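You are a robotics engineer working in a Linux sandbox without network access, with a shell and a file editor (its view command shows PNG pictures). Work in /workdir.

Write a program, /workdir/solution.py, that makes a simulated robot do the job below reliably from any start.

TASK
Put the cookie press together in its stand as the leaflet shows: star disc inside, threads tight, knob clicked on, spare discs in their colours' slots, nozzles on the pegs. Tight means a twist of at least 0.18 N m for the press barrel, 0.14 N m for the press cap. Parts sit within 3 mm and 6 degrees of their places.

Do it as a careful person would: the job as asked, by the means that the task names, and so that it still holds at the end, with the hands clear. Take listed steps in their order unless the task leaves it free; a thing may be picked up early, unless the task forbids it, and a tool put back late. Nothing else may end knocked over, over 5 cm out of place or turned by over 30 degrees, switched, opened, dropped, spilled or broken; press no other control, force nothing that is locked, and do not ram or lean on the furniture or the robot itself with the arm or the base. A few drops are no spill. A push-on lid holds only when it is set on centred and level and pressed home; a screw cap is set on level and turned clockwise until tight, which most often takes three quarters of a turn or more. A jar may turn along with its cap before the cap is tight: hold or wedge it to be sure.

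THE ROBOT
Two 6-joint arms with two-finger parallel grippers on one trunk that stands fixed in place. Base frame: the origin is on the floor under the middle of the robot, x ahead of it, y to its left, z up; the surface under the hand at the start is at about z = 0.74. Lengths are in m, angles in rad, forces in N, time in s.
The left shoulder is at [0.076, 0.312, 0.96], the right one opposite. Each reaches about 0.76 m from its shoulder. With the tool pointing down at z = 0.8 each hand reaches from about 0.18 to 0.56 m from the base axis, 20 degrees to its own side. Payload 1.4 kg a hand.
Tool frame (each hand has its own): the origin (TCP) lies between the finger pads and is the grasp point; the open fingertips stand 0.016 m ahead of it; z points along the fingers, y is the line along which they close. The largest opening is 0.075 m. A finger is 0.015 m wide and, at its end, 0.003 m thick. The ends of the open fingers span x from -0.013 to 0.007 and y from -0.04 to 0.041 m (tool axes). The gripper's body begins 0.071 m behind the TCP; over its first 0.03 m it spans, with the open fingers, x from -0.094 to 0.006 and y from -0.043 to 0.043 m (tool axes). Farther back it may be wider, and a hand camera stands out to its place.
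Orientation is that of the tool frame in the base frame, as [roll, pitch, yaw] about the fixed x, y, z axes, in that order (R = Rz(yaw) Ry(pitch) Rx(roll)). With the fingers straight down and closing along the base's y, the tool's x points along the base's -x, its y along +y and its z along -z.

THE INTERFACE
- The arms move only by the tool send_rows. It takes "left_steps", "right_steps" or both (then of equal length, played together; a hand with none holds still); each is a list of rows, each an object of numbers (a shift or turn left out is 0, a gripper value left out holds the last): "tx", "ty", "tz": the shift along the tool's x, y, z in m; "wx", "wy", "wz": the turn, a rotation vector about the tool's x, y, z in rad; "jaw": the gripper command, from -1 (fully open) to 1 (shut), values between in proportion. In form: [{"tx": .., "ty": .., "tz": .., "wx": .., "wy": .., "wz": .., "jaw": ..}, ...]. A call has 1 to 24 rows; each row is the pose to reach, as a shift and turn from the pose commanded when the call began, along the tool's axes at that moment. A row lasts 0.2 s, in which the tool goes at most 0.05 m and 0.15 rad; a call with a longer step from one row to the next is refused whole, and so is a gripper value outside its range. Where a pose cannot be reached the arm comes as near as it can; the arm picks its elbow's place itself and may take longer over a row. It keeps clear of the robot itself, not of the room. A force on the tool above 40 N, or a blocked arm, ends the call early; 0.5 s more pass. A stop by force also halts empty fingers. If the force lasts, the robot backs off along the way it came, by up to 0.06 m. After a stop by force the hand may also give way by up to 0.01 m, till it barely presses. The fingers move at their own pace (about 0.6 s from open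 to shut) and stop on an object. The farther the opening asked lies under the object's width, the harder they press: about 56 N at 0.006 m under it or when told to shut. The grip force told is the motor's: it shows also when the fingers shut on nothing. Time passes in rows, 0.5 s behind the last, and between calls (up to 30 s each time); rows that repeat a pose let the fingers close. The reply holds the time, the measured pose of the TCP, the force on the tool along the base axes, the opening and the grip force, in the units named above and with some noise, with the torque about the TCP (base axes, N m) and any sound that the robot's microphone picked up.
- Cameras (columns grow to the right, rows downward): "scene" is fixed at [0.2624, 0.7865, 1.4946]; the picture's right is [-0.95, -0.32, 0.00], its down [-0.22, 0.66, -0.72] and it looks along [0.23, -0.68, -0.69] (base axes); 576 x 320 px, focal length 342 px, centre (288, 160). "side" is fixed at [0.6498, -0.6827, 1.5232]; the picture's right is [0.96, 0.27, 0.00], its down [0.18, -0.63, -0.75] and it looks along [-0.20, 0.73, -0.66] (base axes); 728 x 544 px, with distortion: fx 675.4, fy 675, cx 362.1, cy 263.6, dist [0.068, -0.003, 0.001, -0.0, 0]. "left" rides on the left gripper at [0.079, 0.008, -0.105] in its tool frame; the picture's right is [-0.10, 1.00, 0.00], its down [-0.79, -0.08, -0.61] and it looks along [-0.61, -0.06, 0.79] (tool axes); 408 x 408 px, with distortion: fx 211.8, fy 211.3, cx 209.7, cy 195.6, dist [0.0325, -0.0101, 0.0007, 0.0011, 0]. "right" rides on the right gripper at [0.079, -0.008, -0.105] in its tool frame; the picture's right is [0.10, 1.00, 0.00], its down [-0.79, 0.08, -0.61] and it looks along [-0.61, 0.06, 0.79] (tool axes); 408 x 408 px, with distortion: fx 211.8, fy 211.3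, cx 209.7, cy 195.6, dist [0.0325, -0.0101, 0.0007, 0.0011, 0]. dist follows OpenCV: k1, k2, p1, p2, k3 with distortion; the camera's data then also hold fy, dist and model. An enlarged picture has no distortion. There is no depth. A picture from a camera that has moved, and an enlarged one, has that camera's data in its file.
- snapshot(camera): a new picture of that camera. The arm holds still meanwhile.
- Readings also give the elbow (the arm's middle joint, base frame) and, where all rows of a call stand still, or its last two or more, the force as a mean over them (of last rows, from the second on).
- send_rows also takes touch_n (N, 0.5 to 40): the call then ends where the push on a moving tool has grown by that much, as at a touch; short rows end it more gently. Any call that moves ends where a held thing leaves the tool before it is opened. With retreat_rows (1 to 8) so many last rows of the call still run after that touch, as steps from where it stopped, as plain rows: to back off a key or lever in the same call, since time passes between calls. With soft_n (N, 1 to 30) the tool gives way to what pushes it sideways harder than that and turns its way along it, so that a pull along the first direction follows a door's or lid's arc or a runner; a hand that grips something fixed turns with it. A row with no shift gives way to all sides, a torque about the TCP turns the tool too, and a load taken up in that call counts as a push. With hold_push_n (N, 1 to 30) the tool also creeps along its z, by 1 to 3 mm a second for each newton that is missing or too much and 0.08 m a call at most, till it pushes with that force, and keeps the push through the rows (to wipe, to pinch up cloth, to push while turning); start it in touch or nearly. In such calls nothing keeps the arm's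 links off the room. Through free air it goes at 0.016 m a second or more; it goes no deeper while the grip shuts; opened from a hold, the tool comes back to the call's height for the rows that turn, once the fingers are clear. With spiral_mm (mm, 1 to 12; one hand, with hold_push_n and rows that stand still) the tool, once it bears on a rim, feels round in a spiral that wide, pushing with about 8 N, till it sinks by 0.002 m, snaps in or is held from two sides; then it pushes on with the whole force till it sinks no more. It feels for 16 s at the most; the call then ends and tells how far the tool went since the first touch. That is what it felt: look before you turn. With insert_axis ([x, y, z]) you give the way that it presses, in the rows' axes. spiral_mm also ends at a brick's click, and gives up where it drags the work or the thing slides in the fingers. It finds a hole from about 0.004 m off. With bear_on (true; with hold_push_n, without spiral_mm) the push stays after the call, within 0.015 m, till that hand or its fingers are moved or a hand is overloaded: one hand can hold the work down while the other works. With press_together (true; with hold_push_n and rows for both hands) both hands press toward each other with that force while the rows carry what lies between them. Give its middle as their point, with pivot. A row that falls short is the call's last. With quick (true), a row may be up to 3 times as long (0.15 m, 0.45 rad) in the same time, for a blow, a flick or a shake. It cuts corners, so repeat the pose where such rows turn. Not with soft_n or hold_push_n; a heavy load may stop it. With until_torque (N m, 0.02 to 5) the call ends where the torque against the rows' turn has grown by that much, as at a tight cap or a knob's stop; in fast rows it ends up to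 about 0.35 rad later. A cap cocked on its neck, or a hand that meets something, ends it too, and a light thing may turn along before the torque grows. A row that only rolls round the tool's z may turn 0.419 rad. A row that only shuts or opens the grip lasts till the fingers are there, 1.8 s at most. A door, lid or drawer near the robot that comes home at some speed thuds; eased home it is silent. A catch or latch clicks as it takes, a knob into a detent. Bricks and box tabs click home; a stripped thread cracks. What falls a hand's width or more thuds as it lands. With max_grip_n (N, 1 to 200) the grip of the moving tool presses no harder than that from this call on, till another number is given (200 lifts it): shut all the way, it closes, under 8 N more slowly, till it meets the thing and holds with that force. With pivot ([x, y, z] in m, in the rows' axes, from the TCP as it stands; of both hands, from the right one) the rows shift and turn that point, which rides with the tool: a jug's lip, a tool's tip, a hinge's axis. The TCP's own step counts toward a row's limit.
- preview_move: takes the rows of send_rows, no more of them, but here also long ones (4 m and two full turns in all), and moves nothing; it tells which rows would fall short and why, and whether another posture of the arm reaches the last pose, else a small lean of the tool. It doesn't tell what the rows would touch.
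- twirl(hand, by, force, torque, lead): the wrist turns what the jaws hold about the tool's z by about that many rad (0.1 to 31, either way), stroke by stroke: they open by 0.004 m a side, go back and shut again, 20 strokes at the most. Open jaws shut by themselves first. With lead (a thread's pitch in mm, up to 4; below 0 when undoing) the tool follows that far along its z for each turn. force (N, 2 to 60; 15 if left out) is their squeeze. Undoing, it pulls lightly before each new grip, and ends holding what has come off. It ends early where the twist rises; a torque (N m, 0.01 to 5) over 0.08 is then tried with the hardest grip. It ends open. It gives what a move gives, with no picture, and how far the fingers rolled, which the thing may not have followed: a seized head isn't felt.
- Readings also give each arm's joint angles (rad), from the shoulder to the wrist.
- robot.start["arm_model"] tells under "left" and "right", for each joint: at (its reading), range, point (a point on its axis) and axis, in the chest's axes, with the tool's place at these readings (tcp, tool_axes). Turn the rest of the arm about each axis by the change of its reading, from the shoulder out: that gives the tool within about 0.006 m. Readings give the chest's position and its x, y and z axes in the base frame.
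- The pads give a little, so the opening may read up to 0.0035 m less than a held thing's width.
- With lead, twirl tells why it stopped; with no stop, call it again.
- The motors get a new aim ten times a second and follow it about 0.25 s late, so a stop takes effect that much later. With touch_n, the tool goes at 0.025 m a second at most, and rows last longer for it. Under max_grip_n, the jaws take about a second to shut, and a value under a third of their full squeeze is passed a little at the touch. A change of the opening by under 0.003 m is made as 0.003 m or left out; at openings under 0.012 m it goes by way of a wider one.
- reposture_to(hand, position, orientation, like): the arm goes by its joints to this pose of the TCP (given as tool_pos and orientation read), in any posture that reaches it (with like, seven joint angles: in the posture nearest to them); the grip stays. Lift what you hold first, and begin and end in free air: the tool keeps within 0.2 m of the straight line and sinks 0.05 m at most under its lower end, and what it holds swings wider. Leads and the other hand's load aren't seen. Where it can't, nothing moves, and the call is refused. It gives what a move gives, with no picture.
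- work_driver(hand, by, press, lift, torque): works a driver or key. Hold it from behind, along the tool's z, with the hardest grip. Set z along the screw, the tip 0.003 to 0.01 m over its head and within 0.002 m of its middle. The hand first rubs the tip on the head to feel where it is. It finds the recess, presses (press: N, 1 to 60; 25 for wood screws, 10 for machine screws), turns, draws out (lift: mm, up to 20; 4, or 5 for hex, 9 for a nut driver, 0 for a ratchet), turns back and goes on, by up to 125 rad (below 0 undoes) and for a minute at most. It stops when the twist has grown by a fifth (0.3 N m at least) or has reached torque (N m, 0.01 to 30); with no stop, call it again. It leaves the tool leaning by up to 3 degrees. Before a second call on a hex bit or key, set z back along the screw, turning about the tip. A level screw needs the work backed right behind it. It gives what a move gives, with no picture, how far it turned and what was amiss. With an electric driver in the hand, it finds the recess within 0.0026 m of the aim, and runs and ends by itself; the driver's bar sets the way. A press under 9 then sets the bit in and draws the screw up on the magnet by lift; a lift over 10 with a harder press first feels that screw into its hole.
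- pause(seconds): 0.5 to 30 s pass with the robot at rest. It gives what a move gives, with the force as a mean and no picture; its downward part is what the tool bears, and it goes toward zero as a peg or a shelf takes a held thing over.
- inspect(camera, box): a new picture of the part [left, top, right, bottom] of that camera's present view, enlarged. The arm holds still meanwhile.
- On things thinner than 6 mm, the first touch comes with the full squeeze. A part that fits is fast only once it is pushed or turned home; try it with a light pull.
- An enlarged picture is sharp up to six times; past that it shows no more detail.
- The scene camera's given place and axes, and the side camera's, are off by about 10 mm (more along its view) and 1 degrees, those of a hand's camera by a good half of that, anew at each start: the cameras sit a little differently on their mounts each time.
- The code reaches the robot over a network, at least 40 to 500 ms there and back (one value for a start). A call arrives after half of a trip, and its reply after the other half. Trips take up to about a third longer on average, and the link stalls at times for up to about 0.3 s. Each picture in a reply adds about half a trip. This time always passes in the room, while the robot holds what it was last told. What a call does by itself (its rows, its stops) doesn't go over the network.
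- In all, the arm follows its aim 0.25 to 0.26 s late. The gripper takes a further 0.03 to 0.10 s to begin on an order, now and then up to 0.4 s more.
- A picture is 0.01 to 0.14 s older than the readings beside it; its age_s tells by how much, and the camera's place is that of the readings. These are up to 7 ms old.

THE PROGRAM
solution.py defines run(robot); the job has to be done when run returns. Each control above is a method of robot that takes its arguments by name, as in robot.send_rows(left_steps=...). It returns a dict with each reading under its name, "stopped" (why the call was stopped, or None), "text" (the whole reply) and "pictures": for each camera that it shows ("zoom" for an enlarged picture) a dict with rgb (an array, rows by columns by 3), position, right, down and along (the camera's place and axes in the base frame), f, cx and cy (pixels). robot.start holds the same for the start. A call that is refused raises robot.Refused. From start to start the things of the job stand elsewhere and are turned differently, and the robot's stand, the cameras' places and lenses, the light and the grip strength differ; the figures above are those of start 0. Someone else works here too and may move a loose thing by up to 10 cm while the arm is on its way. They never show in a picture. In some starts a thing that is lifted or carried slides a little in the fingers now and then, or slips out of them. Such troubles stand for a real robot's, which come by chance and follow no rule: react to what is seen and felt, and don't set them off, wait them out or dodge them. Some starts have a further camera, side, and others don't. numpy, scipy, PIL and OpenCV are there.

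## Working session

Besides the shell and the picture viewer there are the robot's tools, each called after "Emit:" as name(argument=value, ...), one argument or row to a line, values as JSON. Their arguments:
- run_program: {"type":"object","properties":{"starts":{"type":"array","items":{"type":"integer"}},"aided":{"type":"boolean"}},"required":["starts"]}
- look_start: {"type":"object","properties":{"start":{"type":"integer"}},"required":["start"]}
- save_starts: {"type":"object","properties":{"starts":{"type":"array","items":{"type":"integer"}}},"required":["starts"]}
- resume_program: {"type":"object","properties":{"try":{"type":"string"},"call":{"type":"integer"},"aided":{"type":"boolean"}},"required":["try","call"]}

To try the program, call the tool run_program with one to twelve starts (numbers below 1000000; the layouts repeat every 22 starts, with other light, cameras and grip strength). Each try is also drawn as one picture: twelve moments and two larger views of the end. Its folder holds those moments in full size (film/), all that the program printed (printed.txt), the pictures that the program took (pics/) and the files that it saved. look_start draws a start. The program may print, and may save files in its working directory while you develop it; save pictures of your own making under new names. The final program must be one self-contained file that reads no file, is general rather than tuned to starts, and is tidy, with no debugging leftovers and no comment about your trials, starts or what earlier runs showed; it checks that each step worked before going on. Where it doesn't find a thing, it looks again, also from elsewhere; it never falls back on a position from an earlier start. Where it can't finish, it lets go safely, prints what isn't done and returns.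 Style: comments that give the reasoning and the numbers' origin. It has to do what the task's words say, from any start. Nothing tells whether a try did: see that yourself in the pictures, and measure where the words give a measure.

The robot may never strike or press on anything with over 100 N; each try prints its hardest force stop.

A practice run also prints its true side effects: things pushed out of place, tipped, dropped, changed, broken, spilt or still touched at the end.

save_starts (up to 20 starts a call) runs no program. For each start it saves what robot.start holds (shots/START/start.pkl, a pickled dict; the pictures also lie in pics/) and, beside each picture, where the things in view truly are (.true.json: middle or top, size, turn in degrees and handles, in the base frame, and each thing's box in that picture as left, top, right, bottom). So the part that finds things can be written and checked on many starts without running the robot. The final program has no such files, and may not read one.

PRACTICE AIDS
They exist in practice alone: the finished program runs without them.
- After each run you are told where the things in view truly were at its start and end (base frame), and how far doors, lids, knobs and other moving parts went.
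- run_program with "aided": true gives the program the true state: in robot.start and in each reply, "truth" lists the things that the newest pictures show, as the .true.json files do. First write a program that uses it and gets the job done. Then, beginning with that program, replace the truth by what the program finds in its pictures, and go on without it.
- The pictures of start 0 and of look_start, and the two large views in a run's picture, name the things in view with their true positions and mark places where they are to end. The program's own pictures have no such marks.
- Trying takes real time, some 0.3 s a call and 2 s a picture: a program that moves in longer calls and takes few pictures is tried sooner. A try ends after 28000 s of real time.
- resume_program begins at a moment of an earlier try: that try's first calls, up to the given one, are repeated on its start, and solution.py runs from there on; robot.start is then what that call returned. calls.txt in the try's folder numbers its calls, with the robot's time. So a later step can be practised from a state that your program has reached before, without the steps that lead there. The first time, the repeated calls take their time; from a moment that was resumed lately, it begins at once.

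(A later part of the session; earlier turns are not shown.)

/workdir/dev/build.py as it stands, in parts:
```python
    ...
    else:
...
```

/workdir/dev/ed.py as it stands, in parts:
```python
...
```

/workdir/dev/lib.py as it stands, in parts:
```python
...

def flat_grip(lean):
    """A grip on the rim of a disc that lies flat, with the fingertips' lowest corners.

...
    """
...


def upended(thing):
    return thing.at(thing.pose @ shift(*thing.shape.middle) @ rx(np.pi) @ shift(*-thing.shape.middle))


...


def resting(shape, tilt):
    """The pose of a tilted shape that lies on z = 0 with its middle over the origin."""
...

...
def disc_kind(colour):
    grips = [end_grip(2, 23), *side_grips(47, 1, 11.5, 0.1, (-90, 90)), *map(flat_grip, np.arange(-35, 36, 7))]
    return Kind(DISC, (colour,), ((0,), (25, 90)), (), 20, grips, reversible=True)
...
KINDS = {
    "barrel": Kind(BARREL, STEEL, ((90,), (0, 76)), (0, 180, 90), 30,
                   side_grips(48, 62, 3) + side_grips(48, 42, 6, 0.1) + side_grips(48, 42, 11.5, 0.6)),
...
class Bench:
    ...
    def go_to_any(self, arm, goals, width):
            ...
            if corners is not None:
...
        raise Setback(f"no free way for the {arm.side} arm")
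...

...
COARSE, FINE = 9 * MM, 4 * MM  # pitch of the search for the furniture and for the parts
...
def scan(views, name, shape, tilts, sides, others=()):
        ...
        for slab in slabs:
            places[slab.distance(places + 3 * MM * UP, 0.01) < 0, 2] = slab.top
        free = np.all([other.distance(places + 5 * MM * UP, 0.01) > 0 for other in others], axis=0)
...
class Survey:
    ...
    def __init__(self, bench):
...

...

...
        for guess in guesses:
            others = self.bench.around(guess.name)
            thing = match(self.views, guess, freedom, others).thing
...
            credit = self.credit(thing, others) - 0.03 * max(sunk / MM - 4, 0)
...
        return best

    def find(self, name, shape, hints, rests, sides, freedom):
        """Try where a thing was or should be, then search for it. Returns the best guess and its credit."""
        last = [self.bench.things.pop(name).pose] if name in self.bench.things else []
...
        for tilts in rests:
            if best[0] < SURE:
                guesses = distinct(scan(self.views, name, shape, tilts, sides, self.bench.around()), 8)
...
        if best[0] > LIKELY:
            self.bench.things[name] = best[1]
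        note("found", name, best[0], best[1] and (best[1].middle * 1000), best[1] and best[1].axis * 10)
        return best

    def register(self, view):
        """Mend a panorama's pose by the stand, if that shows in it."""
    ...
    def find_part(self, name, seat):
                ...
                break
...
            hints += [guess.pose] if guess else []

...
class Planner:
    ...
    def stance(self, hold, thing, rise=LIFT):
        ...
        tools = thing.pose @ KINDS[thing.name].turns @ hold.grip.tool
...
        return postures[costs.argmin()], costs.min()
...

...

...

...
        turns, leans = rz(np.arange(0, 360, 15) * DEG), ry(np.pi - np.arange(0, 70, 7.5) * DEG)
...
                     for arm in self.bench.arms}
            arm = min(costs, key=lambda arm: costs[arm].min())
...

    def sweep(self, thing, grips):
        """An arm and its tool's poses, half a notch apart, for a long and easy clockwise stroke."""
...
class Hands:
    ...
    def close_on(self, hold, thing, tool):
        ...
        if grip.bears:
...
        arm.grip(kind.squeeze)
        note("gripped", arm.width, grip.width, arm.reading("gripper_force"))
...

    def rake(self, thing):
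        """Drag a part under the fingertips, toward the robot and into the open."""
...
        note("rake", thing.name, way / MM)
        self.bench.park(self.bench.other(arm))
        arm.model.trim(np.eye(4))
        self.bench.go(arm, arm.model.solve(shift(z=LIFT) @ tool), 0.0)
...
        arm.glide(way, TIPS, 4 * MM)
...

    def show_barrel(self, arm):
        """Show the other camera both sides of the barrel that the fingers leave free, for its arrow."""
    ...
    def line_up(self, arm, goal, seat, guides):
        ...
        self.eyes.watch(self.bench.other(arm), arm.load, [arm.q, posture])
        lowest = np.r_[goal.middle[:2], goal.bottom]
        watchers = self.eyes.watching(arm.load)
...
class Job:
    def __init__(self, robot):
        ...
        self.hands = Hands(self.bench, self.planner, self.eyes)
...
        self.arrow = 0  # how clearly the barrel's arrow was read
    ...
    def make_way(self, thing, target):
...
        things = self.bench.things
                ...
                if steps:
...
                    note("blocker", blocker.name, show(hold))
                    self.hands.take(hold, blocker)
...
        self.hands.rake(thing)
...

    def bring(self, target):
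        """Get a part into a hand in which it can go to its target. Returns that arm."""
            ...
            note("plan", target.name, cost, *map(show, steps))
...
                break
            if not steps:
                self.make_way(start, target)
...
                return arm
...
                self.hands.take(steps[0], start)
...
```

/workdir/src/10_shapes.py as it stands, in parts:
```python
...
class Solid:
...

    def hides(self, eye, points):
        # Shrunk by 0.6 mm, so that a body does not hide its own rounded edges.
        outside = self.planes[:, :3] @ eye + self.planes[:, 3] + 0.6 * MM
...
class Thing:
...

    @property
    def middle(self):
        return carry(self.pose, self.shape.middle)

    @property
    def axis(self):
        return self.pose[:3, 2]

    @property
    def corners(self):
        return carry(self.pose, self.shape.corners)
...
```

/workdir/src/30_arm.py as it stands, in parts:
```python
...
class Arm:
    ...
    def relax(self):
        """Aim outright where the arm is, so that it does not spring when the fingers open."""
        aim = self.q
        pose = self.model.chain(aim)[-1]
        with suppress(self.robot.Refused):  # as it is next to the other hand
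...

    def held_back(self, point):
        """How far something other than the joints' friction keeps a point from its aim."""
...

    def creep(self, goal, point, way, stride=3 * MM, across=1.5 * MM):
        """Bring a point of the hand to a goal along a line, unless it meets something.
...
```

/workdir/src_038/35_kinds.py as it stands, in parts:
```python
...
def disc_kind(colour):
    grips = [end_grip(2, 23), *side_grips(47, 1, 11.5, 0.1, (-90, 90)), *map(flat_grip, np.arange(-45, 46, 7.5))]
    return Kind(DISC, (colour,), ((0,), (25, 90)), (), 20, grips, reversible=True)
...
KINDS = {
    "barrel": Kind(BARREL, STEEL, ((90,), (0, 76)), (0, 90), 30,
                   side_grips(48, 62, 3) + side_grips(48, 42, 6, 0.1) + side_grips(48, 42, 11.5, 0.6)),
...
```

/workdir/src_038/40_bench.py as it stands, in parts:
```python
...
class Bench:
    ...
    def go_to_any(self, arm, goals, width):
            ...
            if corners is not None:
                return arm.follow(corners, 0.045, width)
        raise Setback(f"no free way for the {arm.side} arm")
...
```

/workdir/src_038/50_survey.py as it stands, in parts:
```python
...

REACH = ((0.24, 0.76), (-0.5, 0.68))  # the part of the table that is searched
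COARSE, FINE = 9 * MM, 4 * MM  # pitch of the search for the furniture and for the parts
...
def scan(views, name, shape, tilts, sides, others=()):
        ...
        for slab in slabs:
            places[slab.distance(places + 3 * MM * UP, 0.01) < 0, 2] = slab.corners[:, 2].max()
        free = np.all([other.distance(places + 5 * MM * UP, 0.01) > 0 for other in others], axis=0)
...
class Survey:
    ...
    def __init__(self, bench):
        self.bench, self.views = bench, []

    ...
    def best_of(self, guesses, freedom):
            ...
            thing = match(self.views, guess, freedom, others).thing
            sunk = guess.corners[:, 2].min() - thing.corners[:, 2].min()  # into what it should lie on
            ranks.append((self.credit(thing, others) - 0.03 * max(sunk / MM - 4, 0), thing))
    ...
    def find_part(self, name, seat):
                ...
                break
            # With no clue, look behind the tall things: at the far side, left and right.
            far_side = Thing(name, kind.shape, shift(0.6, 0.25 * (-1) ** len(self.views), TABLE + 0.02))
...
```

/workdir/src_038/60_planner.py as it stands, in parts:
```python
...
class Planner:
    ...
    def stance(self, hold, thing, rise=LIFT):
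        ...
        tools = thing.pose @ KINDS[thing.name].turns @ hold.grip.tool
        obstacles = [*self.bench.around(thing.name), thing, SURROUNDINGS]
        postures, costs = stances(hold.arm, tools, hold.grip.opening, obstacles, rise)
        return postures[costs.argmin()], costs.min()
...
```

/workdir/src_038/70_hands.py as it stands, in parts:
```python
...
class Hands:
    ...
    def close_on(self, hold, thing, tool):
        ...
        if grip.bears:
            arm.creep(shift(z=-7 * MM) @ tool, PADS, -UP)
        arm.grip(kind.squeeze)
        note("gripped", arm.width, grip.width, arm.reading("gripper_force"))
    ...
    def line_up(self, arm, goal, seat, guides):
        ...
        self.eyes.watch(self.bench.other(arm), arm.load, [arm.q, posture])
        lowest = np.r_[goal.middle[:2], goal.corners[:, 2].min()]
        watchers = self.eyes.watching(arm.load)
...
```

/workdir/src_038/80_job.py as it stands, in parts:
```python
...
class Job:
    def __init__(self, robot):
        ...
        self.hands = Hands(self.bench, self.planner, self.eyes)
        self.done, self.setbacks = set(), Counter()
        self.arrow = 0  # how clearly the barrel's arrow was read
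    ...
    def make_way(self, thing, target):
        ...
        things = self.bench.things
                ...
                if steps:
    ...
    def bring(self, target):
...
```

View /workdir/dev/m.png

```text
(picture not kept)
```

```bash
cd /workdir && cp -r src src_038 && cd dev && cat > e5.py <<'E'
from ed import sub
sub('10','''    def hides(self, eye, points):
        back =''','''    @property
    def bottom(self):
        return self.corners[:, 2].min()

    @property
    def top(self):
        return self.corners[:, 2].max()

    def hides(self, eye, points):
        back =''')
sub('30',('    def held_back','    def creep'),'''    def held_back(self, point):
        """How far something other than the joints' friction keeps a point from its aim."""
        # Commands are rounded to millimetres, which are degrees to a nearly straight elbow.
        outward = unit(self.model.links(self.q)[2][:3, 3] - self.model.foot[:3, 3])
        leads = self.aim - self.q + np.outer([0, -0.5, 0.5, -1, 1], self.joint_rates() @ outward * MM)
        excess = leads - leads.clip(-MOST_FRICTION, MOST_FRICTION)
        return self.model.jacobian(self.q, point)[:3] @ excess[dot(excess, excess).argmin()]

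''')
sub('35',('def flat_grip','def upended'),'''def flat_grip(lean):
    """A grip on the rim of a disc that lies flat, with the fingertips' lowest corners.

    The more the hand leans, the sooner something else of it touches down first.
    """
    tool = ry(np.pi - lean * DEG) @ shift(*-TIPS) @ shift(-6 * MM * np.sign(lean))
    return Grip(tool, 47 * MM, 1.5 + (lean / 35) ** 4, bears=True)


''','np.arange(-45, 46, 7.5)','np.arange(-35, 36, 7)',
'''def resting(''','''def tipped(thing):
    """The thing tipped up to eight sides, as if it had come to lie on some edge."""
    leaning = [displaced(thing, np.r_[0, 0, 0, turn, 0]) for turn in polygon(22 * DEG, 8)]
    return [other.at(shift(z=thing.bottom - other.bottom) @ other.pose) for other in leaning]


def resting(''',
'''fingers open
''','''fingers open
HOVER = 5 * MM  # from this height, fingertips feel their way down to a surface
''')
sub('40','return arm.follow(corners, 0.045, width)','return arm.follow(corners, 0.02 if arm.held else 0.045, width)')
sub('50','slab.corners[:, 2].max()','slab.top','guess.corners[:, 2].min() - thing.corners[:, 2].min()','guess.bottom - thing.bottom',
('    def best_of','    def register'),'''    def best_of(self, guesses, freedom, best=(0.0, None), lead=0.0):
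        """The credit of the guess that fits best and that guess fitted, if it leads the best so far."""
        for guess in guesses:
            others = self.bench.around(guess.name)
            thing = match(self.views, guess, freedom, others).thing
            sunk = guess.bottom - thing.bottom  # into what it should lie on
            credit = self.credit(thing, others) - 0.03 * max(sunk / MM - 4, 0)
            if credit > best[0] + lead:
                best, lead = (credit, thing), 0.0
        return best

    def find(self, name, shape, hints, rests, sides, freedom):
        """Try where a thing was or should be, then search for it. Returns the best guess and its credit."""
        last = [self.bench.things.pop(name).pose] if name in self.bench.things else []
        best = expected = self.best_of([Thing(name, shape, pose) for pose in (*last, *hints)], freedom)
        for tilts in rests:
            if best[0] < SURE:
                guesses = distinct(scan(self.views, name, shape, tilts, sides, self.bench.around()), 8)
                best = self.best_of(guesses, freedom, best)
        if name in KINDS and best[1]:
            # Some parts look much alike either way up.
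            ways = [best[1], upended(best[1])][:1 + (name in ("ring", "cap", "knob"))]
            best = self.best_of(ways[1:], freedom, best)
            if expected[0] < SURE:
                best = self.best_of([guess for way in ways for guess in tipped(way)], freedom, best, 0.05)
        if best[0] > LIKELY:
            self.bench.things[name] = best[1]
        note("found", name, best[0], best[1] and (best[1].middle * 1000), best[1] and best[1].axis * 10)
        return best

''',
'REACH = ((0.24, 0.76), (-0.5, 0.68))  # the part of the table that is searched',
'''REACH = ((0.18, 0.78), (-0.68, 0.68))  # the part of the table that is searched
# Where the lookouts see little: at the robot's foot, behind the tall things and at the sides.
NOOKS = [(0.24, 0), (0.6, 0.25), (0.6, -0.25), (0.28, 0.45), (0.28, -0.45)]''',
'self.bench, self.views = bench, []','self.bench, self.views, self.nooks = bench, [], itertools.cycle(NOOKS)',
('            # With no clue','            hints += '),'''            self.look_closer(guess if credit > 0.4 else Thing(name, kind.shape, shift(*next(self.nooks), TABLE + 0.02)))
''')
sub('60','obstacles = [*self.bench.around(thing.name), thing, SURROUNDINGS]\n        postures, costs = stances(hold.arm, tools, hold.grip.opening, obstacles, rise)',
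'''obstacles, opening = [*self.bench.around(thing.name), thing, SURROUNDINGS], hold.grip.opening
        if hold.grip.bears:  # a finger that comes down on anything else misses the part
            tools, opening = shift(z=HOVER) @ tools, opening + 6 * MM
        postures, costs = stances(hold.arm, tools, opening, obstacles, rise)''',
('    def touch','    def sweep'),'''    def way_out(self, thing):
        """The straight drag that takes a part nearest to open ground in easy reach, by a map of centimetres."""
        ticks = np.arange(-30, 31)
        ways = 0.01 * grid(ticks, ticks)
        places, lengths = np.r_[thing.middle[:2], thing.bottom + 5 * MM] + ways, np.linalg.norm(ways, axis=1)
        pieces = [Thing(other.name, Shape([solid]), other.pose)
                  for other in (*self.bench.around(thing.name), SURROUNDINGS) for solid in other.shape.solids]
        room = np.min([piece.distance(places, 0.1) for piece in pieces if piece.top > thing.bottom + 7 * MM], axis=0)
        room -= np.ptp(thing.corners[:, :2], axis=0).mean() / 2
        reach = np.min([np.hypot(*(places - arm.model.foot[:3, 3]).T[:2]) for arm in self.bench.arms], axis=0)
        free = room > np.minimum(room[lengths == 0] + 0.3 * lengths - MM, 3 * MM)
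        reached = (room > 0.025) & (np.abs(reach - 0.4) < 0.1) & (lengths > 0.025)
        costs = -50 * room.clip(None, 0.05)
        for _ in range(80):  # count the steps from there, round what is in between
            costs += ~reached
            reached = free & (cv2.dilate(np.uint8(reached).reshape(len(ticks), -1), None).ravel() > 0)
        lines = (np.array([polygon(length, 24) for length in range(1, 11)]).round() + 30).astype(int) @ (len(ticks), 1)
        ends = lines[free[lines].cumprod(0) > 0]
        return ways[ends[(costs + 5 * lengths)[ends].argmin()]]

    def touch(self, thing, way):
        """An arm and its tool's pose for setting the shut fingertips on a part and dragging it."""
        turns, leans = rz(np.arange(0, 360, 15) * DEG), ry(np.pi - np.arange(0, 70, 7.5) * DEG)
        tools = turns[:, None, None] @ leans[:, None] @ turns[::2] @ shift(*-TIPS)
        tools = shift(*thing.middle[:2], thing.top + HOVER) @ tools.reshape(-1, 4, 4)
        obstacles = [*self.bench.around(thing.name), SURROUNDINGS]
        for share in (1, 0.5, 0.25):
            costs = {arm: sum(stances(arm, shift(*way * share * k) @ tools, 0, obstacles)[1] for k in (0, 0.5, 1))
                     for arm in self.bench.arms}
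            arm = min(costs, key=lambda arm: costs[arm].min())
            note("touch", arm.side, share, costs[arm].min(), angle_between(tools[costs[arm].argmin(), :3, 2], -UP) / DEG)
            if np.isfinite(costs[arm].min()):
                return arm, tools[costs[arm].argmin()], way * share
        raise Setback(f"no hand can get at the {thing.name}")

''')
sub('70','''            arm.creep(shift(z=-7 * MM) @ tool, PADS, -UP)
''','''            tool = shift(z=-HOVER) @ tool
            arm.creep(shift(z=-10 * MM) @ tool, TIPS, -UP)
            arm.send([arm.aim + arm.strain(arm.q, LIGHT, TIPS)])
''',
('    def rake','    def show_barrel'),'''    def rake(self, thing):
        """Drag a part under the fingertips, toward the robot and into the open."""
        arm, tool, way = self.planner.touch(thing, self.planner.way_out(thing))
        note("rake", thing.name, way / MM)
        self.bench.park(self.bench.other(arm))
        arm.model.trim(np.eye(4))
        self.bench.go(arm, arm.model.solve(shift(z=LIFT) @ tool), 0.0)
        arm.creep(tool, TIPS, -UP, 8 * MM)
        arm.creep(shift(z=-LIFT) @ tool, TIPS, -UP)
        arm.glide(way, TIPS, 4 * MM)
        arm.glide((LIFT + HOVER) * UP, TIPS)

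''','goal.corners[:, 2].min()','goal.bottom')
sub('80','''        """Move the loose part that keeps the hands from another. Else drag that one, and return False."""''',
'''        """Move the loose part that keeps the hands from another, or else drag that one."""''',
('                    hold = self.planner.best_hold(blocker)','    def bring'),'''                    hold = self.planner.hold_to_move(blocker)
                    note("blocker", blocker.name, show(hold))
                    self.hands.take(hold, blocker)
                    return self.hands.put_aside(hold.arm)
        self.hands.rake(thing)
        self.drags[thing.name] += 1
        self.setbacks[thing.name] -= self.drags[thing.name] <= PATIENCE  # a drag is progress, for a while
        raise Setback(f"the {thing.name} had to be dragged")

''',
'''            if not steps and (arm or not self.make_way(start, target)):
                break
            if not steps:
                continue
            if steps[0] is target:
                return arm
            if not arm:''','''            if not steps and arm:
                break
            if not steps:
                self.make_way(start, target)
            elif steps[0] is target:
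                return arm
            elif not arm:''',
'self.done, self.setbacks = set(), Counter()','self.done, self.setbacks, self.drags = set(), Counter(), Counter()')
sub('60','''    def way_out''','''    def hold_to_move(self, thing):
        """A hold to get a part out of the way, if possible one to stand it on end, where it cannot roll."""
        stops = self.stops(thing.name, [tilt for tilt in KINDS[thing.name].steady if tilt % 180 == 0])
        costs = {hold: hold.grip.cost + self.stance(hold, thing)[1] for hold in self.holds(thing.name)}
        return min((hold for hold in costs if np.isfinite(costs[hold])),
                   key=lambda hold: costs[hold] + min([3, *(self.stance(hold, stop)[1] for stop in stops)]))

    def way_out''')
sub('35','((90,), (0, 76)), (0, 90), 30','((90,), (0, 76)), (0, 180, 90), 30')
E
python3 e5.py && python3 t41.py 038_start68 317 "blue disc" 038_start68 1132 ring 038_start80 181 "red disc" 038_start75 719 "green disc" 038_start75 1478 ring 038_start76 729 "green disc"; grep -n "corners\[:, 2\]" ../src/*.py | cut -c1-140
```

```text
038_start68 317 blue disc 0.82 [ 544.2 -107.5  739.9] 7 true [([559.0, -103.0, 749.0], 19)] 3s
038_start68 1132 ring 0.78 [400.9 112.8 761. ] 25 true [([416.0, 116.0, 762.0], 25)] 25s
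038_start80 181 red disc 0.98 [435.7  85.3 750. ] 28 true [([427.0, 92.0, 751.0], 26)] 4s
038_start75 719 green disc 0.85 [ 490.4 -120.2  745.2] 15 true [([489.0, -120.0, 749.0], 19)] 3s
038_start75 1478 ring 0.81 [411.  136.2 758.8] 162 true [([411.0, 135.0, 760.0], 160)] 9s
038_start76 729 green disc 0.99 [ 566.5 -141.6  738.6] 1 true [([565.0, -142.0, 741.0], 0)] 2s
../src/10_shapes.py:177:        return self.corners[:, 2].min()
../src/10_shapes.py:181:        return self.corners[:, 2].max()
```

```bash
cd /workdir/dev && python3 - <<'E'
from ed import sub
sub('50','freedom, best, 0.05)','freedom, best, 0.02)')
E
cat > t43.py <<'E'
from t41 import *
for a in sys.argv[1:]:
    s,n,name=a.split(':');name+=' disc'*(name!='ring');folder='038_start'+s;n=int(n)
    r,job,P=setup(folder,n);S=job.survey;S.views=S.views[:4];k=KINDS[name];job.bench.things.pop(name,None)
    c,t=S.find(name,k.shape,[],k.rests,k.sides,spread(3,2,5,6));out=[f'{a} c{c:.2f} t{angle_between(t.axis,UP)/DEG:.0f} {t.middle*1000}'];t0=time.time()
    for i in range(5):
        steps,cost=job.planner.plan(t,job.seat(name,SEATS[name].sink),SEATS[name].rise,0)
        if steps: out.append(f'p{cost:.1f} '+' '.join(map(lib.show,steps[:-1])));break
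        try: arm,tool,way=job.planner.touch(t,job.planner.way_out(t))
        except Exception as e: out.append(repr(e)[:60]);break
        out.append(f'{arm.side[0]}{way[:2]*1000}');m=t.middle+way;z=TABLE
        for o in job.bench.around():
            if o.name in('stand',*BOARDS) and o.shape.solids[0].distance(carry(inverse(o.pose),[[*m[:2],TABLE+.003]]))[0]<0: z=TABLE+o.shape.solids[0].corners[:,2].max()
        t=job.bench.things[name]=t.at(shift(*m[:2],z-MM))
    print(*out,'%.0fs'%(time.time()-t0),flush=True)
E
python3 build.py; export OMP_NUM_THREADS=1 OPENBLAS_NUM_THREADS=1; timeout 560 python3 t43.py 66:166:red 66:749:green 68:317:blue 68:1132:ring 70:165:red 70:856:green 70:1049:green 70:1687:star 75:163:red > /tmp/a.txt 2>&1 & sleep 3; timeout 550 python3 t43.py 75:330:blue 75:719:green 76:412:blue 76:729:green 76:1539:star 80:181:red 80:444:blue > /tmp/b.txt 2>&1; wait; cat /tmp/a.txt /tmp/b.txt | cut -c1-200
```

```text
66:166:red c0.85 t28 [ 517.  -203.3  759. ] p3.2 R47/-30 L2/180 1s
66:749:green c0.91 t2 [ 686.1 -259.7  738.7] r[ 15. -50.] r[  7.5 -25. ] Setback('no hand can get at the green disc') 1s
68:317:blue c0.85 t15 [ 544.8 -106.2  744.6] p3.4 R47/21 L2/180 0s
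68:1132:ring c0.78 t25 [400.9 112.8 761. ] p0.1 L58/-7 0s
70:165:red c0.98 t1 [ 484.8 -161.   750.5] p2.9 R47/-35 0s
70:856:green c0.94 t1 [583.5 -27.2 739.9] p4.2 R47/28 L2/180 0s
70:1049:green c0.94 t1 [572.8  12.7 739.5] p3.8 L47/28 R47/-67 0s
70:1687:star c1.06 t1 [446.5 -23.3 740.3] p3.5 L47/7 0s
75:163:red c0.90 t11 [602.4 -98.8 742.1] p4.4 R47/35 L2/180 0s
75:330:blue c0.89 t2 [659.9  22.8 738.4] l[-60. -20.] p4.2 R47/35 L2/180 1s
75:719:green c0.85 t15 [ 490.4 -120.2  745.2] p3.4 R47/14 L2/180 0s
76:412:blue c0.88 t1 [ 656.5 -349.1  749.2] p4.3 R47/35 L2/180 0s
76:729:green c0.99 t1 [ 566.5 -141.6  738.6] r[-100.   30.] p3.4 R47/0 L2/180 2s
76:1539:star c1.05 t2 [ 485.5 -117.4  739. ] r[-100.    0.] p3.6 R47/0 3s
80:181:red c0.98 t28 [435.7  85.3 750. ] p1.6 L47/45 R2/180 0s
80:444:blue c0.88 t1 [ 552.9 -169.4  761.7] p1.7 R47/22 L2/180 0s
```

Emit:
run_program(
  starts=[89,91,94,96,101,102],
  aided=true,
)

```text
start 89: the program ran to its end; ended at 4222 s after 2487 calls; force stops 0; side effects: none; picture: runs/039_start89/film.png
truly, at the start (base frame, m): cookie press stand middle [0.589, 0.056, 0.756], turned -94.0 degrees; six-sided press ring middle [0.472, 0.266, 0.76], turned 60.0 degrees; star disc middle [0.476, -0.267, 0.761], turned 114.0 degrees; heart disc middle [0.526, -0.261, 0.773], turned 94.0 degrees; flower disc middle [0.605, -0.256, 0.773], turned 94.0 degrees; bar disc middle [0.565, -0.259, 0.773], turned 94.0 degrees; press plunger middle [0.564, -0.158, 0.806], turned -54.0 degrees; icing nozzle middle [0.471, 0.402, 0.771], turned -25.0 degrees; icing nozzle middle [0.462, 0.343, 0.771], turned 160.0 degrees; icing nozzle middle [0.53, 0.394, 0.771], turned 49.0 degrees; press barrel middle [0.601,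 0.378, 0.774], turned 36.0 degrees; press cap middle [0.568, 0.278, 0.758], turned 75.0 degrees; press knob middle [0.449, -0.131, 0.763], turned 9.0 degrees; striped tea towel middle [0.57, -0.43, 0.763], its own corners [[0.57, -0.462, 0.741], [0.68, -0.37, 0.749], [0.567, -0.375, 0.779], [0.414, -0.519, 0.741]], 21% lying open; plain drying board middle [0.54, 0.357, 0.745], turned -85.0 degrees
truly, at the end (base frame, m): cookie press stand middle [0.591, 0.056, 0.756], turned -93.0 degrees; six-sided press ring middle [0.591, 0.056, 0.768], turned 23.0 degrees; star disc middle [0.59, 0.056, 0.762], turned 37.0 degrees; heart disc middle [0.619, -0.031, 0.781], turned 87.0 degrees; flower disc middle [0.586, -0.032, 0.781], turned 87.0 degrees; bar disc middle [0.706, -0.414, 0.741], turned 82.0 degrees; press plunger middle [0.591, 0.056, 0.819], turned -58.0 degrees; icing nozzle middle [0.471, 0.402, 0.771], turned -25.0 degrees; icing nozzle middle [0.462, 0.343, 0.771], turned 160.0 degrees; icing nozzle middle [0.53, 0.394, 0.771], turned 49.0 degrees; press barrel middle [0.591, 0.056, 0.805], turned -59.0 degrees; press cap middle [0.591, 0.056, 0.844], turned -18.0 degrees; press knob middle [0.591, 0.056, 0.877], turned 169.0 degrees; plain drying board middle [0.541, 0.357, 0.745], turned -85.0 degrees; striped tea towel middle [0.57, -0.431, 0.763], its own corners [[0.569, -0.462, 0.741], [0.68, -0.371, 0.749], [0.567, -0.375, 0.778], [0.414, -0.519, 0.741]], 21% lying open
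Not done: green disc, first nozzle, second nozzle, third nozzle

start 91: the program ran to its end; ended at 2034 s after 1842 calls; force stops 0; side effects: none; picture: runs/039_start91/film.png
truly, at the start (base frame, m): cookie press stand middle [0.501, 0.12, 0.756], turned -27.0 degrees; six-sided press ring middle [0.478, 0.355, 0.76], turned -140.0 degrees; star disc middle [0.474, -0.235, 0.761], turned 114.0 degrees; heart disc middle [0.524, -0.229, 0.773], turned 94.0 degrees; flower disc middle [0.603, -0.223, 0.773], turned 94.0 degrees; bar disc middle [0.563, -0.226, 0.773], turned 94.0 degrees; press plunger middle [0.335, -0.086, 0.753], turned 106.0 degrees; icing nozzle middle [0.675, 0.384, 0.75], turned 128.0 degrees; icing nozzle middle [0.545, 0.451, 0.771], turned 3.0 degrees; icing nozzle middle [0.436, 0.441, 0.771], turned -34.0 degrees; press barrel middle [0.608, 0.451, 0.774], turned -130.0 degrees; press cap middle [0.575, 0.293, 0.756], turned -164.0 degrees; press knob middle [0.517, -0.11, 0.763], turned -125.0 degrees; plain drying board middle [0.509, 0.408, 0.745], turned -100.0 degrees; striped tea towel middle [0.57, -0.38, 0.763], its own corners [[0.57, -0.412, 0.741], [0.68, -0.32, 0.749], [0.567, -0.325, 0.779], [0.414, -0.469, 0.741]], 21% lying open; slotted drying board middle [0.54, -0.172, 0.752], turned -86.0 degrees
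truly, at the end (base frame, m): cookie press stand middle [0.501, 0.12, 0.756], turned -27.0 degrees; six-sided press ring middle [0.501, 0.12, 0.768], turned -150.0 degrees; star disc middle [0.501, 0.12, 0.762], turned -157.0 degrees; heart disc middle [0.594, 0.109, 0.782], turned 152.0 degrees; flower disc middle [0.578, 0.08, 0.782], turned 154.0 degrees; bar disc middle [0.565, 0.05, 0.781], turned -26.0 degrees; press plunger middle [0.5, 0.12, 0.819], turned 97.0 degrees; icing nozzle middle [0.672, 0.296, 0.75], turned 153.0 degrees; icing nozzle middle [0.545, 0.451, 0.771], turned 3.0 degrees; icing nozzle middle [0.436, 0.441, 0.771], turned -34.0 degrees; press barrel middle [0.501, 0.12, 0.805], turned -130.0 degrees; press cap middle [0.501, 0.12, 0.844], turned -20.0 degrees; press knob middle [0.5, 0.12, 0.877], turned -96.0 degrees; plain drying board middle [0.509, 0.408, 0.745], turned -100.0 degrees; striped tea towel middle [0.57, -0.38, 0.763], its own corners [[0.57, -0.412, 0.741], [0.68, -0.32, 0.749], [0.567, -0.325, 0.779], [0.414, -0.469, 0.741]], 21% lying open
Not done: first nozzle, second nozzle, third nozzle

start 94: the program ran to its end; ended at 2169 s after 1252 calls; force stops 0; side effects: none; picture: runs/039_start94/film.png
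truly, at the start (base frame, m): cookie press stand middle [0.57, 0.171, 0.756], turned 104.0 degrees; six-sided press ring middle [0.448, 0.429, 0.76], turned 81.0 degrees; star disc middle [0.437, -0.19, 0.761], turned 117.0 degrees; heart disc middle [0.486, -0.181, 0.773], turned 97.0 degrees; flower disc middle [0.565, -0.171, 0.773], turned 97.0 degrees; bar disc middle [0.526, -0.176, 0.773], turned 97.0 degrees; press plunger middle [0.706, -0.165, 0.753], turned -88.0 degrees; icing nozzle middle [0.429, 0.496, 0.771], turned -162.0 degrees; icing nozzle middle [0.521, 0.551, 0.771], turned 43.0 degrees; icing nozzle middle [0.512, 0.504, 0.771], turned 89.0 degrees; press barrel middle [0.631, 0.517, 0.774], turned -156.0 degrees; press cap middle [0.552, 0.428, 0.758], turned -35.0 degrees; press knob middle [0.45, -0.098, 0.763], turned 52.0 degrees; striped tea towel middle [0.57, -0.33, 0.763], its own corners [[0.57, -0.362, 0.741], [0.68, -0.27, 0.749], [0.567, -0.275, 0.779], [0.414, -0.419, 0.741]], 21% lying open; plain drying board middle [0.529, 0.453, 0.745], turned -91.0 degrees; slotted drying board middle [0.499, -0.124, 0.752], turned -83.0 degrees
truly, at the end (base frame, m): cookie press stand middle [0.57, 0.171, 0.756], turned 104.0 degrees; six-sided press ring middle [0.57, 0.17, 0.768], turned 44.0 degrees; star disc middle [0.571, 0.171, 0.762], turned 160.0 degrees; heart disc middle [0.516, 0.25, 0.782], turned -75.0 degrees; flower disc middle [0.548, 0.257, 0.782], turned -75.0 degrees; bar disc middle [0.58, 0.263, 0.781], turned -74.0 degrees; press plunger middle [0.706, -0.165, 0.753], turned -88.0 degrees; icing nozzle middle [0.429, 0.496, 0.771], turned -162.0 degrees; icing nozzle middle [0.52, 0.552, 0.771], turned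 43.0 degrees; icing nozzle middle [0.511, 0.504, 0.771], turned 90.0 degrees; press barrel middle [0.889, 0.448, 0.764], turned 175.0 degrees; press cap middle [0.552, 0.429, 0.758], turned -34.0 degrees; press knob middle [0.449, -0.096, 0.763], turned 52.0 degrees; plain drying board middle [0.529, 0.454, 0.745], turned -90.0 degrees; striped tea towel middle [0.57, -0.33, 0.763], its own corners [[0.57, -0.362, 0.741], [0.68, -0.27, 0.749], [0.567, -0.275, 0.779], [0.414, -0.419, 0.741]], 21% lying open
Not done: first nozzle, second nozzle, third nozzle, barrel, plunger, cap, knob

start 96: the program ran to its end; ended at 3205 s after 2014 calls; force stops 0; side effects: none; picture: runs/039_start96/film.png
truly, at the start (base frame, m): cookie press stand middle [0.547, 0.058, 0.756], turned 135.0 degrees; six-sided press ring middle [0.549, 0.25, 0.76], turned 95.0 degrees; star disc middle [0.501, -0.288, 0.761], turned 113.0 degrees; heart disc middle [0.551, -0.282, 0.773], turned 93.0 degrees; flower disc middle [0.631, -0.278, 0.773], turned 93.0 degrees; bar disc middle [0.591, -0.28, 0.773], turned 93.0 degrees; press plunger middle [0.496, -0.181, 0.806], turned 87.0 degrees; icing nozzle middle [0.448, 0.408, 0.771], turned 103.0 degrees; icing nozzle middle [0.544, 0.336, 0.771], turned 55.0 degrees; icing nozzle middle [0.504, 0.395, 0.771], turned 103.0 degrees; press barrel middle [0.561, 0.43, 0.774], turned -78.0 degrees; press cap middle [0.63, 0.323, 0.758], turned 172.0 degrees; press knob middle [0.564, -0.197, 0.763], turned -118.0 degrees; striped tea towel middle [0.57, -0.43, 0.763], its own corners [[0.57, -0.462, 0.741], [0.68, -0.37, 0.749], [0.567, -0.375, 0.779], [0.414, -0.519, 0.741]], 21% lying open; plain drying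 board middle [0.533, 0.35, 0.745], turned -77.0 degrees
truly, at the end (base frame, m): cookie press stand middle [0.547, 0.058, 0.756], turned 135.0 degrees; six-sided press ring middle [0.546, 0.058, 0.768], turned 74.0 degrees; star disc middle [0.547, 0.058, 0.762], turned 105.0 degrees; heart disc middle [0.461, 0.097, 0.782], turned -46.0 degrees; flower disc middle [0.483, 0.121, 0.782], turned 136.0 degrees; bar disc middle [0.507, 0.144, 0.782], turned -45.0 degrees; press plunger middle [0.609, 0.071, 0.763], turned 164.0 degrees; icing nozzle middle [0.448, 0.408, 0.771], turned 103.0 degrees; icing nozzle middle [0.544, 0.336, 0.771], turned 55.0 degrees; icing nozzle middle [0.499, 0.394, 0.771], turned 103.0 degrees; press barrel middle [0.546, 0.058, 0.805], turned 111.0 degrees; press cap middle [0.63, 0.323, 0.758], turned 172.0 degrees; press knob middle [0.562, -0.197, 0.763], turned -118.0 degrees; striped tea towel middle [0.57, -0.43, 0.763], its own corners [[0.57, -0.462, 0.741], [0.68, -0.37, 0.749], [0.567, -0.375, 0.779], [0.414, -0.519, 0.741]], 21% lying open; plain drying board middle [0.533, 0.35, 0.745], turned -77.0 degrees
Not done: first nozzle, second nozzle, third nozzle, ring, plunger, cap, knob

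start 101: the program ran to its end; ended at 1206 s after 1175 calls; force stops 0; side effects: none; picture: runs/039_start101/film.png
truly, at the start (base frame, m): cookie press stand middle [0.56, 0.117, 0.756], turned -120.0 degrees; six-sided press ring middle [0.529, 0.397, 0.76], turned -33.0 degrees; star disc middle [0.463, -0.225, 0.761], turned 113.0 degrees; heart disc middle [0.513, -0.22, 0.773], turned 93.0 degrees; flower disc middle [0.593, -0.216, 0.773], turned 93.0 degrees; bar disc middle [0.553, -0.218, 0.773], turned 93.0 degrees; press plunger middle [0.328, -0.102, 0.753], turned 133.0 degrees; icing nozzle middle [0.573, 0.302, 0.771], turned 115.0 degrees; icing nozzle middle [0.599, 0.547, 0.75], turned 43.0 degrees; icing nozzle middle [0.436, 0.484, 0.771], turned 77.0 degrees; press barrel middle [0.515, 0.51, 0.772], turned 95.0 degrees; press cap middle [0.638, 0.403, 0.757], turned 130.0 degrees; press knob middle [0.619, -0.122, 0.763], turned 6.0 degrees; slotted drying board middle [0.531, -0.164, 0.752], turned -87.0 degrees; plain drying board middle [0.528, 0.395, 0.745], turned -90.0 degrees; striped tea towel middle [0.57, -0.38, 0.763], its own corners [[0.57, -0.412, 0.741], [0.68, -0.32, 0.749], [0.567, -0.325, 0.779], [0.414, -0.469, 0.741]], 21% lying open
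truly, at the end (base frame, m): cookie press stand middle [0.56, 0.117, 0.756], turned -120.0 degrees; six-sided press ring middle [0.56, 0.117, 0.768], turned -63.0 degrees; star disc middle [0.558, 0.12, 0.769], turned 162.0 degrees; heart disc middle [0.544, 0.024, 0.782], turned 60.0 degrees; flower disc middle [0.515, 0.04, 0.781], turned 61.0 degrees; bar disc middle [0.488, 0.058, 0.782], turned -120.0 degrees; press plunger middle [0.328, -0.102, 0.753], turned 133.0 degrees; icing nozzle middle [0.573, 0.302, 0.771], turned 115.0 degrees; icing nozzle middle [0.655, 0.561, 0.75], turned 89.0 degrees; icing nozzle middle [0.436, 0.484, 0.771], turned 77.0 degrees; press barrel middle [0.51, 0.663, 0.764], turned 167.0 degrees; press cap middle [0.638, 0.403, 0.757], turned 130.0 degrees; press knob middle [0.617, -0.127, 0.763], turned 5.0 degrees; plain drying board middle [0.528, 0.395, 0.745], turned -90.0 degrees; striped tea towel middle [0.57, -0.38, 0.763], its own corners [[0.57, -0.412, 0.741], [0.68, -0.32, 0.749], [0.567, -0.325, 0.779], [0.414, -0.469, 0.741]], 21% lying open
Not done: first nozzle, second nozzle, third nozzle, star disc, barrel, plunger, cap, knob

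start 102: the program ran to its end; ended at 2227 s after 1740 calls; force stops 0; side effects: none; picture: runs/039_start102/film.png
truly, at the start (base frame, m): cookie press stand middle [0.474, 0.184, 0.756], turned -160.0 degrees; six-sided press ring middle [0.449, 0.381, 0.76], turned 95.0 degrees; star disc middle [0.433, -0.161, 0.761], turned 104.0 degrees; heart disc middle [0.483, -0.163, 0.773], turned 84.0 degrees; flower disc middle [0.563, -0.172, 0.773], turned 84.0 degrees; bar disc middle [0.523, -0.168, 0.773], turned 84.0 degrees; press plunger middle [0.539, -0.048, 0.806], turned -120.0 degrees; icing nozzle middle [0.454, 0.514, 0.771], turned 83.0 degrees; icing nozzle middle [0.424, 0.454, 0.771], turned -120.0 degrees; icing nozzle middle [0.684, 0.443, 0.75], turned -75.0 degrees; press barrel middle [0.562, 0.43, 0.774], turned -125.0 degrees; press cap middle [0.553, 0.341, 0.758], turned 140.0 degrees; press knob middle [0.44, -0.048, 0.763], turned 9.0 degrees; plain drying board middle [0.514, 0.431, 0.745], turned -97.0 degrees; striped tea towel middle [0.57, -0.33, 0.763], its own corners [[0.57, -0.362, 0.741], [0.68, -0.27, 0.749], [0.567, -0.275, 0.779], [0.414, -0.419, 0.741]], 21% lying open; slotted drying board middle [0.509, -0.111, 0.752], turned -96.0 degrees
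truly, at the end (base frame, m): cookie press stand middle [0.474, 0.184, 0.756], turned -160.0 degrees; six-sided press ring middle [0.474, 0.184, 0.768], turned 17.0 degrees; star disc middle [0.474, 0.184, 0.762], turned -103.0 degrees; heart disc middle [0.402, 0.124, 0.782], turned 20.0 degrees; flower disc middle [0.39, 0.154, 0.781], turned -161.0 degrees; bar disc middle [0.379, 0.185, 0.782], turned 20.0 degrees; press plunger middle [0.475, 0.184, 0.819], turned -110.0 degrees; icing nozzle middle [0.454, 0.514, 0.771], turned 83.0 degrees; icing nozzle middle [0.424, 0.454, 0.771], turned -120.0 degrees; icing nozzle middle [0.684, 0.443, 0.75], turned -75.0 degrees; press barrel middle [0.474, 0.184, 0.805], turned 161.0 degrees; press cap middle [0.474, 0.184, 0.844], turned -178.0 degrees; press knob middle [0.475, 0.184, 0.877], turned -80.0 degrees; plain drying board middle [0.514, 0.431, 0.745], turned -97.0 degrees; striped tea towel middle [0.57, -0.33, 0.763], its own corners [[0.57, -0.362, 0.741], [0.68, -0.27, 0.749], [0.567, -0.275, 0.779], [0.414, -0.419, 0.741]], 21% lying open
Not done: first nozzle, second nozzle, third nozzle
```

```bash
cd /workdir; W=520 python3 dev/ev.py 39 | awk '/^==/ || /!/'
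```

```text
== 039_start101 1175 calls real 1980 in calls 1189 cpu 423 MB 574
   green disc: p0.2 R2/180 DROP @380 c1.04(527,-91,749;10.0) p3.0 R47/-35 !fingers missed[405] @444 c0.90(520,-60,747;9.5) p3.3 R47/38 !does not sit right[525] @565 c0.89(488,50,780;-1.1) p0.8 R2/180
   star disc: p1.8 R47/45 DROP @772 c1.07(517,-154,750;10.0) p3.9 R47/7 L47/-15 @929 c0.72(564,116,766;9.6) p3.4 L47/35 !left arm is stretched[938] @976 c0.81(563,115,768;9.4) p4.7 L47/35 !fingers met something at[997] @1036 c0.89(564,114,768;9.2) pinf  !attempt to get argmin[1036] @1073 c0.88(564,114,768;9.2) pinf  !attempt to get argmin[1073] @1110 c0.85(564,114,768;9.2) p8.3 L47/35 !fingers missed[1137]
== 039_start102 1740 calls real 3195 in calls 2527 cpu 405 MB 579
== 039_start89 2487 calls real 6435 in calls 4346 cpu 1663 MB 652
   green disc: p0.3 R2/180 DROP @452 c0.94(691,-263,741;10.0) pinf  rake  [20. 10. 0.] !had to be dragged[470] @508 c0.93(709,-257,741;10.0) pinf  rake  [10. 0. 0.] !had to be dragged[527] @566 c0.92(716,-256,741;10.0) pinf  rake  [ 0. -100. 0.] !had to be dragged[592] @631 c0.97(711,-347,741;10.0) pinf  rake  [-10. -45. 0.] !had to be dragged[648] @687 c0.68(702,-380,741;10.0) pinf  rake  [10. 10. 0.] !had to be dragged[705] @744 c0.83(708,-377,741;10.0) pinf  rake  [10. 0. 0.] !had to be dragged[760] @798 c0.88(714,-378,741;10.
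   plunger: p0.4 R9/52 DROP @1679 c0.64(688,-56,753;-1.6) pinf  rake  [-20. 0. 0.] !had to be dragged[1702] @1741 c0.63(691,-56,753;-1.5) pinf  rake  [-20. 0. 0.] !had to be dragged[1766] @1805 c0.63(695,-55,752;-1.6) pinf  rake  [-30. -20. 0.] !had to be dragged[1830] @1869 c0.63(693,-55,752;-1.6) p3.7 R9/-105 L9/52
== 039_start91 1842 calls real 3377 in calls 2308 cpu 663 MB 637
   knob: p0.4 R38/45 DROP @1547 c0.88(526,68,768;10.0) p2.2 L38/15 !is not where it[1550] @1589 c0.89(527,68,767;10.0) p2.8 R38/52 !fingers met something at[1607] @1646 c0.85(527,68,767;10.0) p2.6 L38/-22
== 039_start94 1252 calls real 3988 in calls 1862 cpu 1695 MB 711
   barrel: p2.2 L48/68 DROP @916 c0.34(527,-378,776;1.5) !is not to be[916] @983 c0.35(503,-358,773;1.9) !is not to be[983] @1050 c0.37(178,-462,772;2.3) !is not to be[1050] @1119 c0.34(527,-378,774;1.7) !is not to be[1119] @1186 c0.36(232,356,784;10.0) !is not to be[1186]
== 039_start96 2014 calls real 4102 in calls 2927 cpu 780 MB 716
   red disc: p1.0 R47/-67 DROP @165 c1.04(525,-44,739;10.0) pinf  rake  [-50. 0. 0.] !had to be dragged[181] @219 c1.04(480,-50,739;10.0) pinf  rake  [-20. 20. 0.] !had to be dragged[230] @268 c1.05(472,-35,739;10.0) p3.3 R47/7 L2/180 !does not sit right[382] @421 c0.89(465,100,779;-0.2) p0.5 L2/180
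   star disc: p1.8 R47/38 DROP @829 c1.01(588,-91,739;10.0) pinf  rake  [-100. 30. 0.] !had to be dragged[845] @883 c1.07(498,-62,739;10.0) pinf  rake  [-30. 20. 0.] !had to be dragged[895] @933 c1.07(482,-47,739;10.0) pinf  rake  [-30. 0. 0.] !had to be dragged[945] @983 c1.08(463,-45,738;10.0) pinf  rake  [-20. 20. 0.] !had to be dragged[995] @1033 c1.07(453,-29,739;10.0) pinf  rake  [-20. 20. 0.] !had to be dragged[1047] @1085 c1.07(439,-10,740;10.0) p4.3 L47/21
   plunger: p0.3 R9/45 DROP @1534 c0.40(705,-44,759;0.0) !is not to be[1534] @1591 c0.56(613,77,764;-2.5) p3.5 L9/90 !fingers met something at[1613] @1652 c0.69(614,73,762;-3.0) pinf  rake  [ 0. 100. 0.] !had to be dragged[1674] @1712 c0.69(614,72,762;-3.0) pinf  rake  [ 0. 100. 0.] !had to be dragged[1734] @1772 c0.71(614,73,762;-3.0) pinf  rake  [ 0. 100. 0.] !had to be dragged[1795] @1833 c0.70(614,73,762;-3.0) pinf  rake  [ 0. 100. 0.] !had to be dragged[1855] @1893 c0.70(614,73,761;-3.0) pinf  rake  [ 0. 100. 0.] !had to 
```

```bash
cd /workdir && python3 dev/lg.py 39 101 820 890 | grep -v "spot stand" | cut -c1-200 | head -50
```

```text
[824 874s] spot star disc 1 0.944 58 [-1. -1.3 1.1 0.1 -0. -1. ]
[824 874s] plan star disc 0.531 (0.56,0.11,t0)
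[831 887s] spot ring 2 0.860 149 [ 0.2 -0.8 -0.1 -0.1 -0.1 -0.1]
[833 887s] spot star disc 2 0.909 88 [-0.1 0.1 0.5 -0.9 -0.3 -0. ]
[833 887s] askew [ -1.6 -2.3 -18.2 1.4 0.3 0. ] [ 0.1 -0.8 -0. ] star disc [0.561, 0.119, 0.803] y166 t179
      creep x4 11->0.1 aside max 1.3 end 0.6 held 0.0
[840 893s] spot star disc 2 0.920 74 [-0.2 0.2 -0.7 -1.7 0.5 -0. ]
[840 893s] askew [ 1.2 -1.4 -2.3 1.9 -0.4 0. ] [ 0.1 -0.8 -0. ] star disc [0.559, 0.118, 0.788] y166 t179
      creep x6 8->-0.7 aside max 1.3 end 0.3 held 0.0
[849 899s] spot star disc 2 0.952 65 [-0.1 0.1 -0.3 -0.6 0.4 -0. ]
[849 899s] askew [ 1.5 -1.6 -1.7 0.7 -0.9 0. ] [ 0.1 -0.8 -0. ] star disc [0.559, 0.118, 0.788] y166 t178
      creep x5 -1->-0.8 aside max 1.4 end 0.3 held 0.0
[856 903s] spot star disc 2 0.950 66 [ 0. -0. -0.1 -0.1 0.6 0. ]
[856 903s] askew [ 1.1 -1.2 -1.9 0.8 -1.4 0. ] [ 0.1 -0.8 -0. ] star disc [0.559, 0.117, 0.788] y166 t178
      creep x7 -1->-0.5 aside max 1.6 end 0.2 held 0.0
[868 912s] spot star disc 2 0.552 67 [-2. 1. 0.2 -0.9 0.7 0. ]
[868 912s] INSERTED star disc [-2. 1. 0.2 -0.9 0.7 -0. ] star disc [0.558, 0.118, 0.77] y166 t157 | stand [0.56, 0.117, 0.756] y-120 t0
[869 915s] CHECKPOINT barrel
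[869 915s] plan barrel 0.915 L48/75 (0.56,0.11,t0)
[873 929s] spot barrel 1 0.925 96 [-1.3 0.8 3.2 -0.5 -0.1 -0.6]
      creep x4 13->1.0 aside max 2.2 end 1.3 held 0.0
[877 932s] spot barrel 1 0.917 94 [ 0.3 -0.6 0.3 0. -0. -0.1]
      creep x9 26->0.3 aside max 2.8 end 1.1 held 0.0
[887 941s] gripped 0.047 0.048 26.9
[889 943s] spot barrel 1 0.897 88 [ 0.9 0.3 1.5 -0.8 0.2 -0.1]
[889 943s] plan barrel 0.346 (0.56,0.11,t0)
[890 948s] DROP barrel [571.1 481.6 866.4]
```

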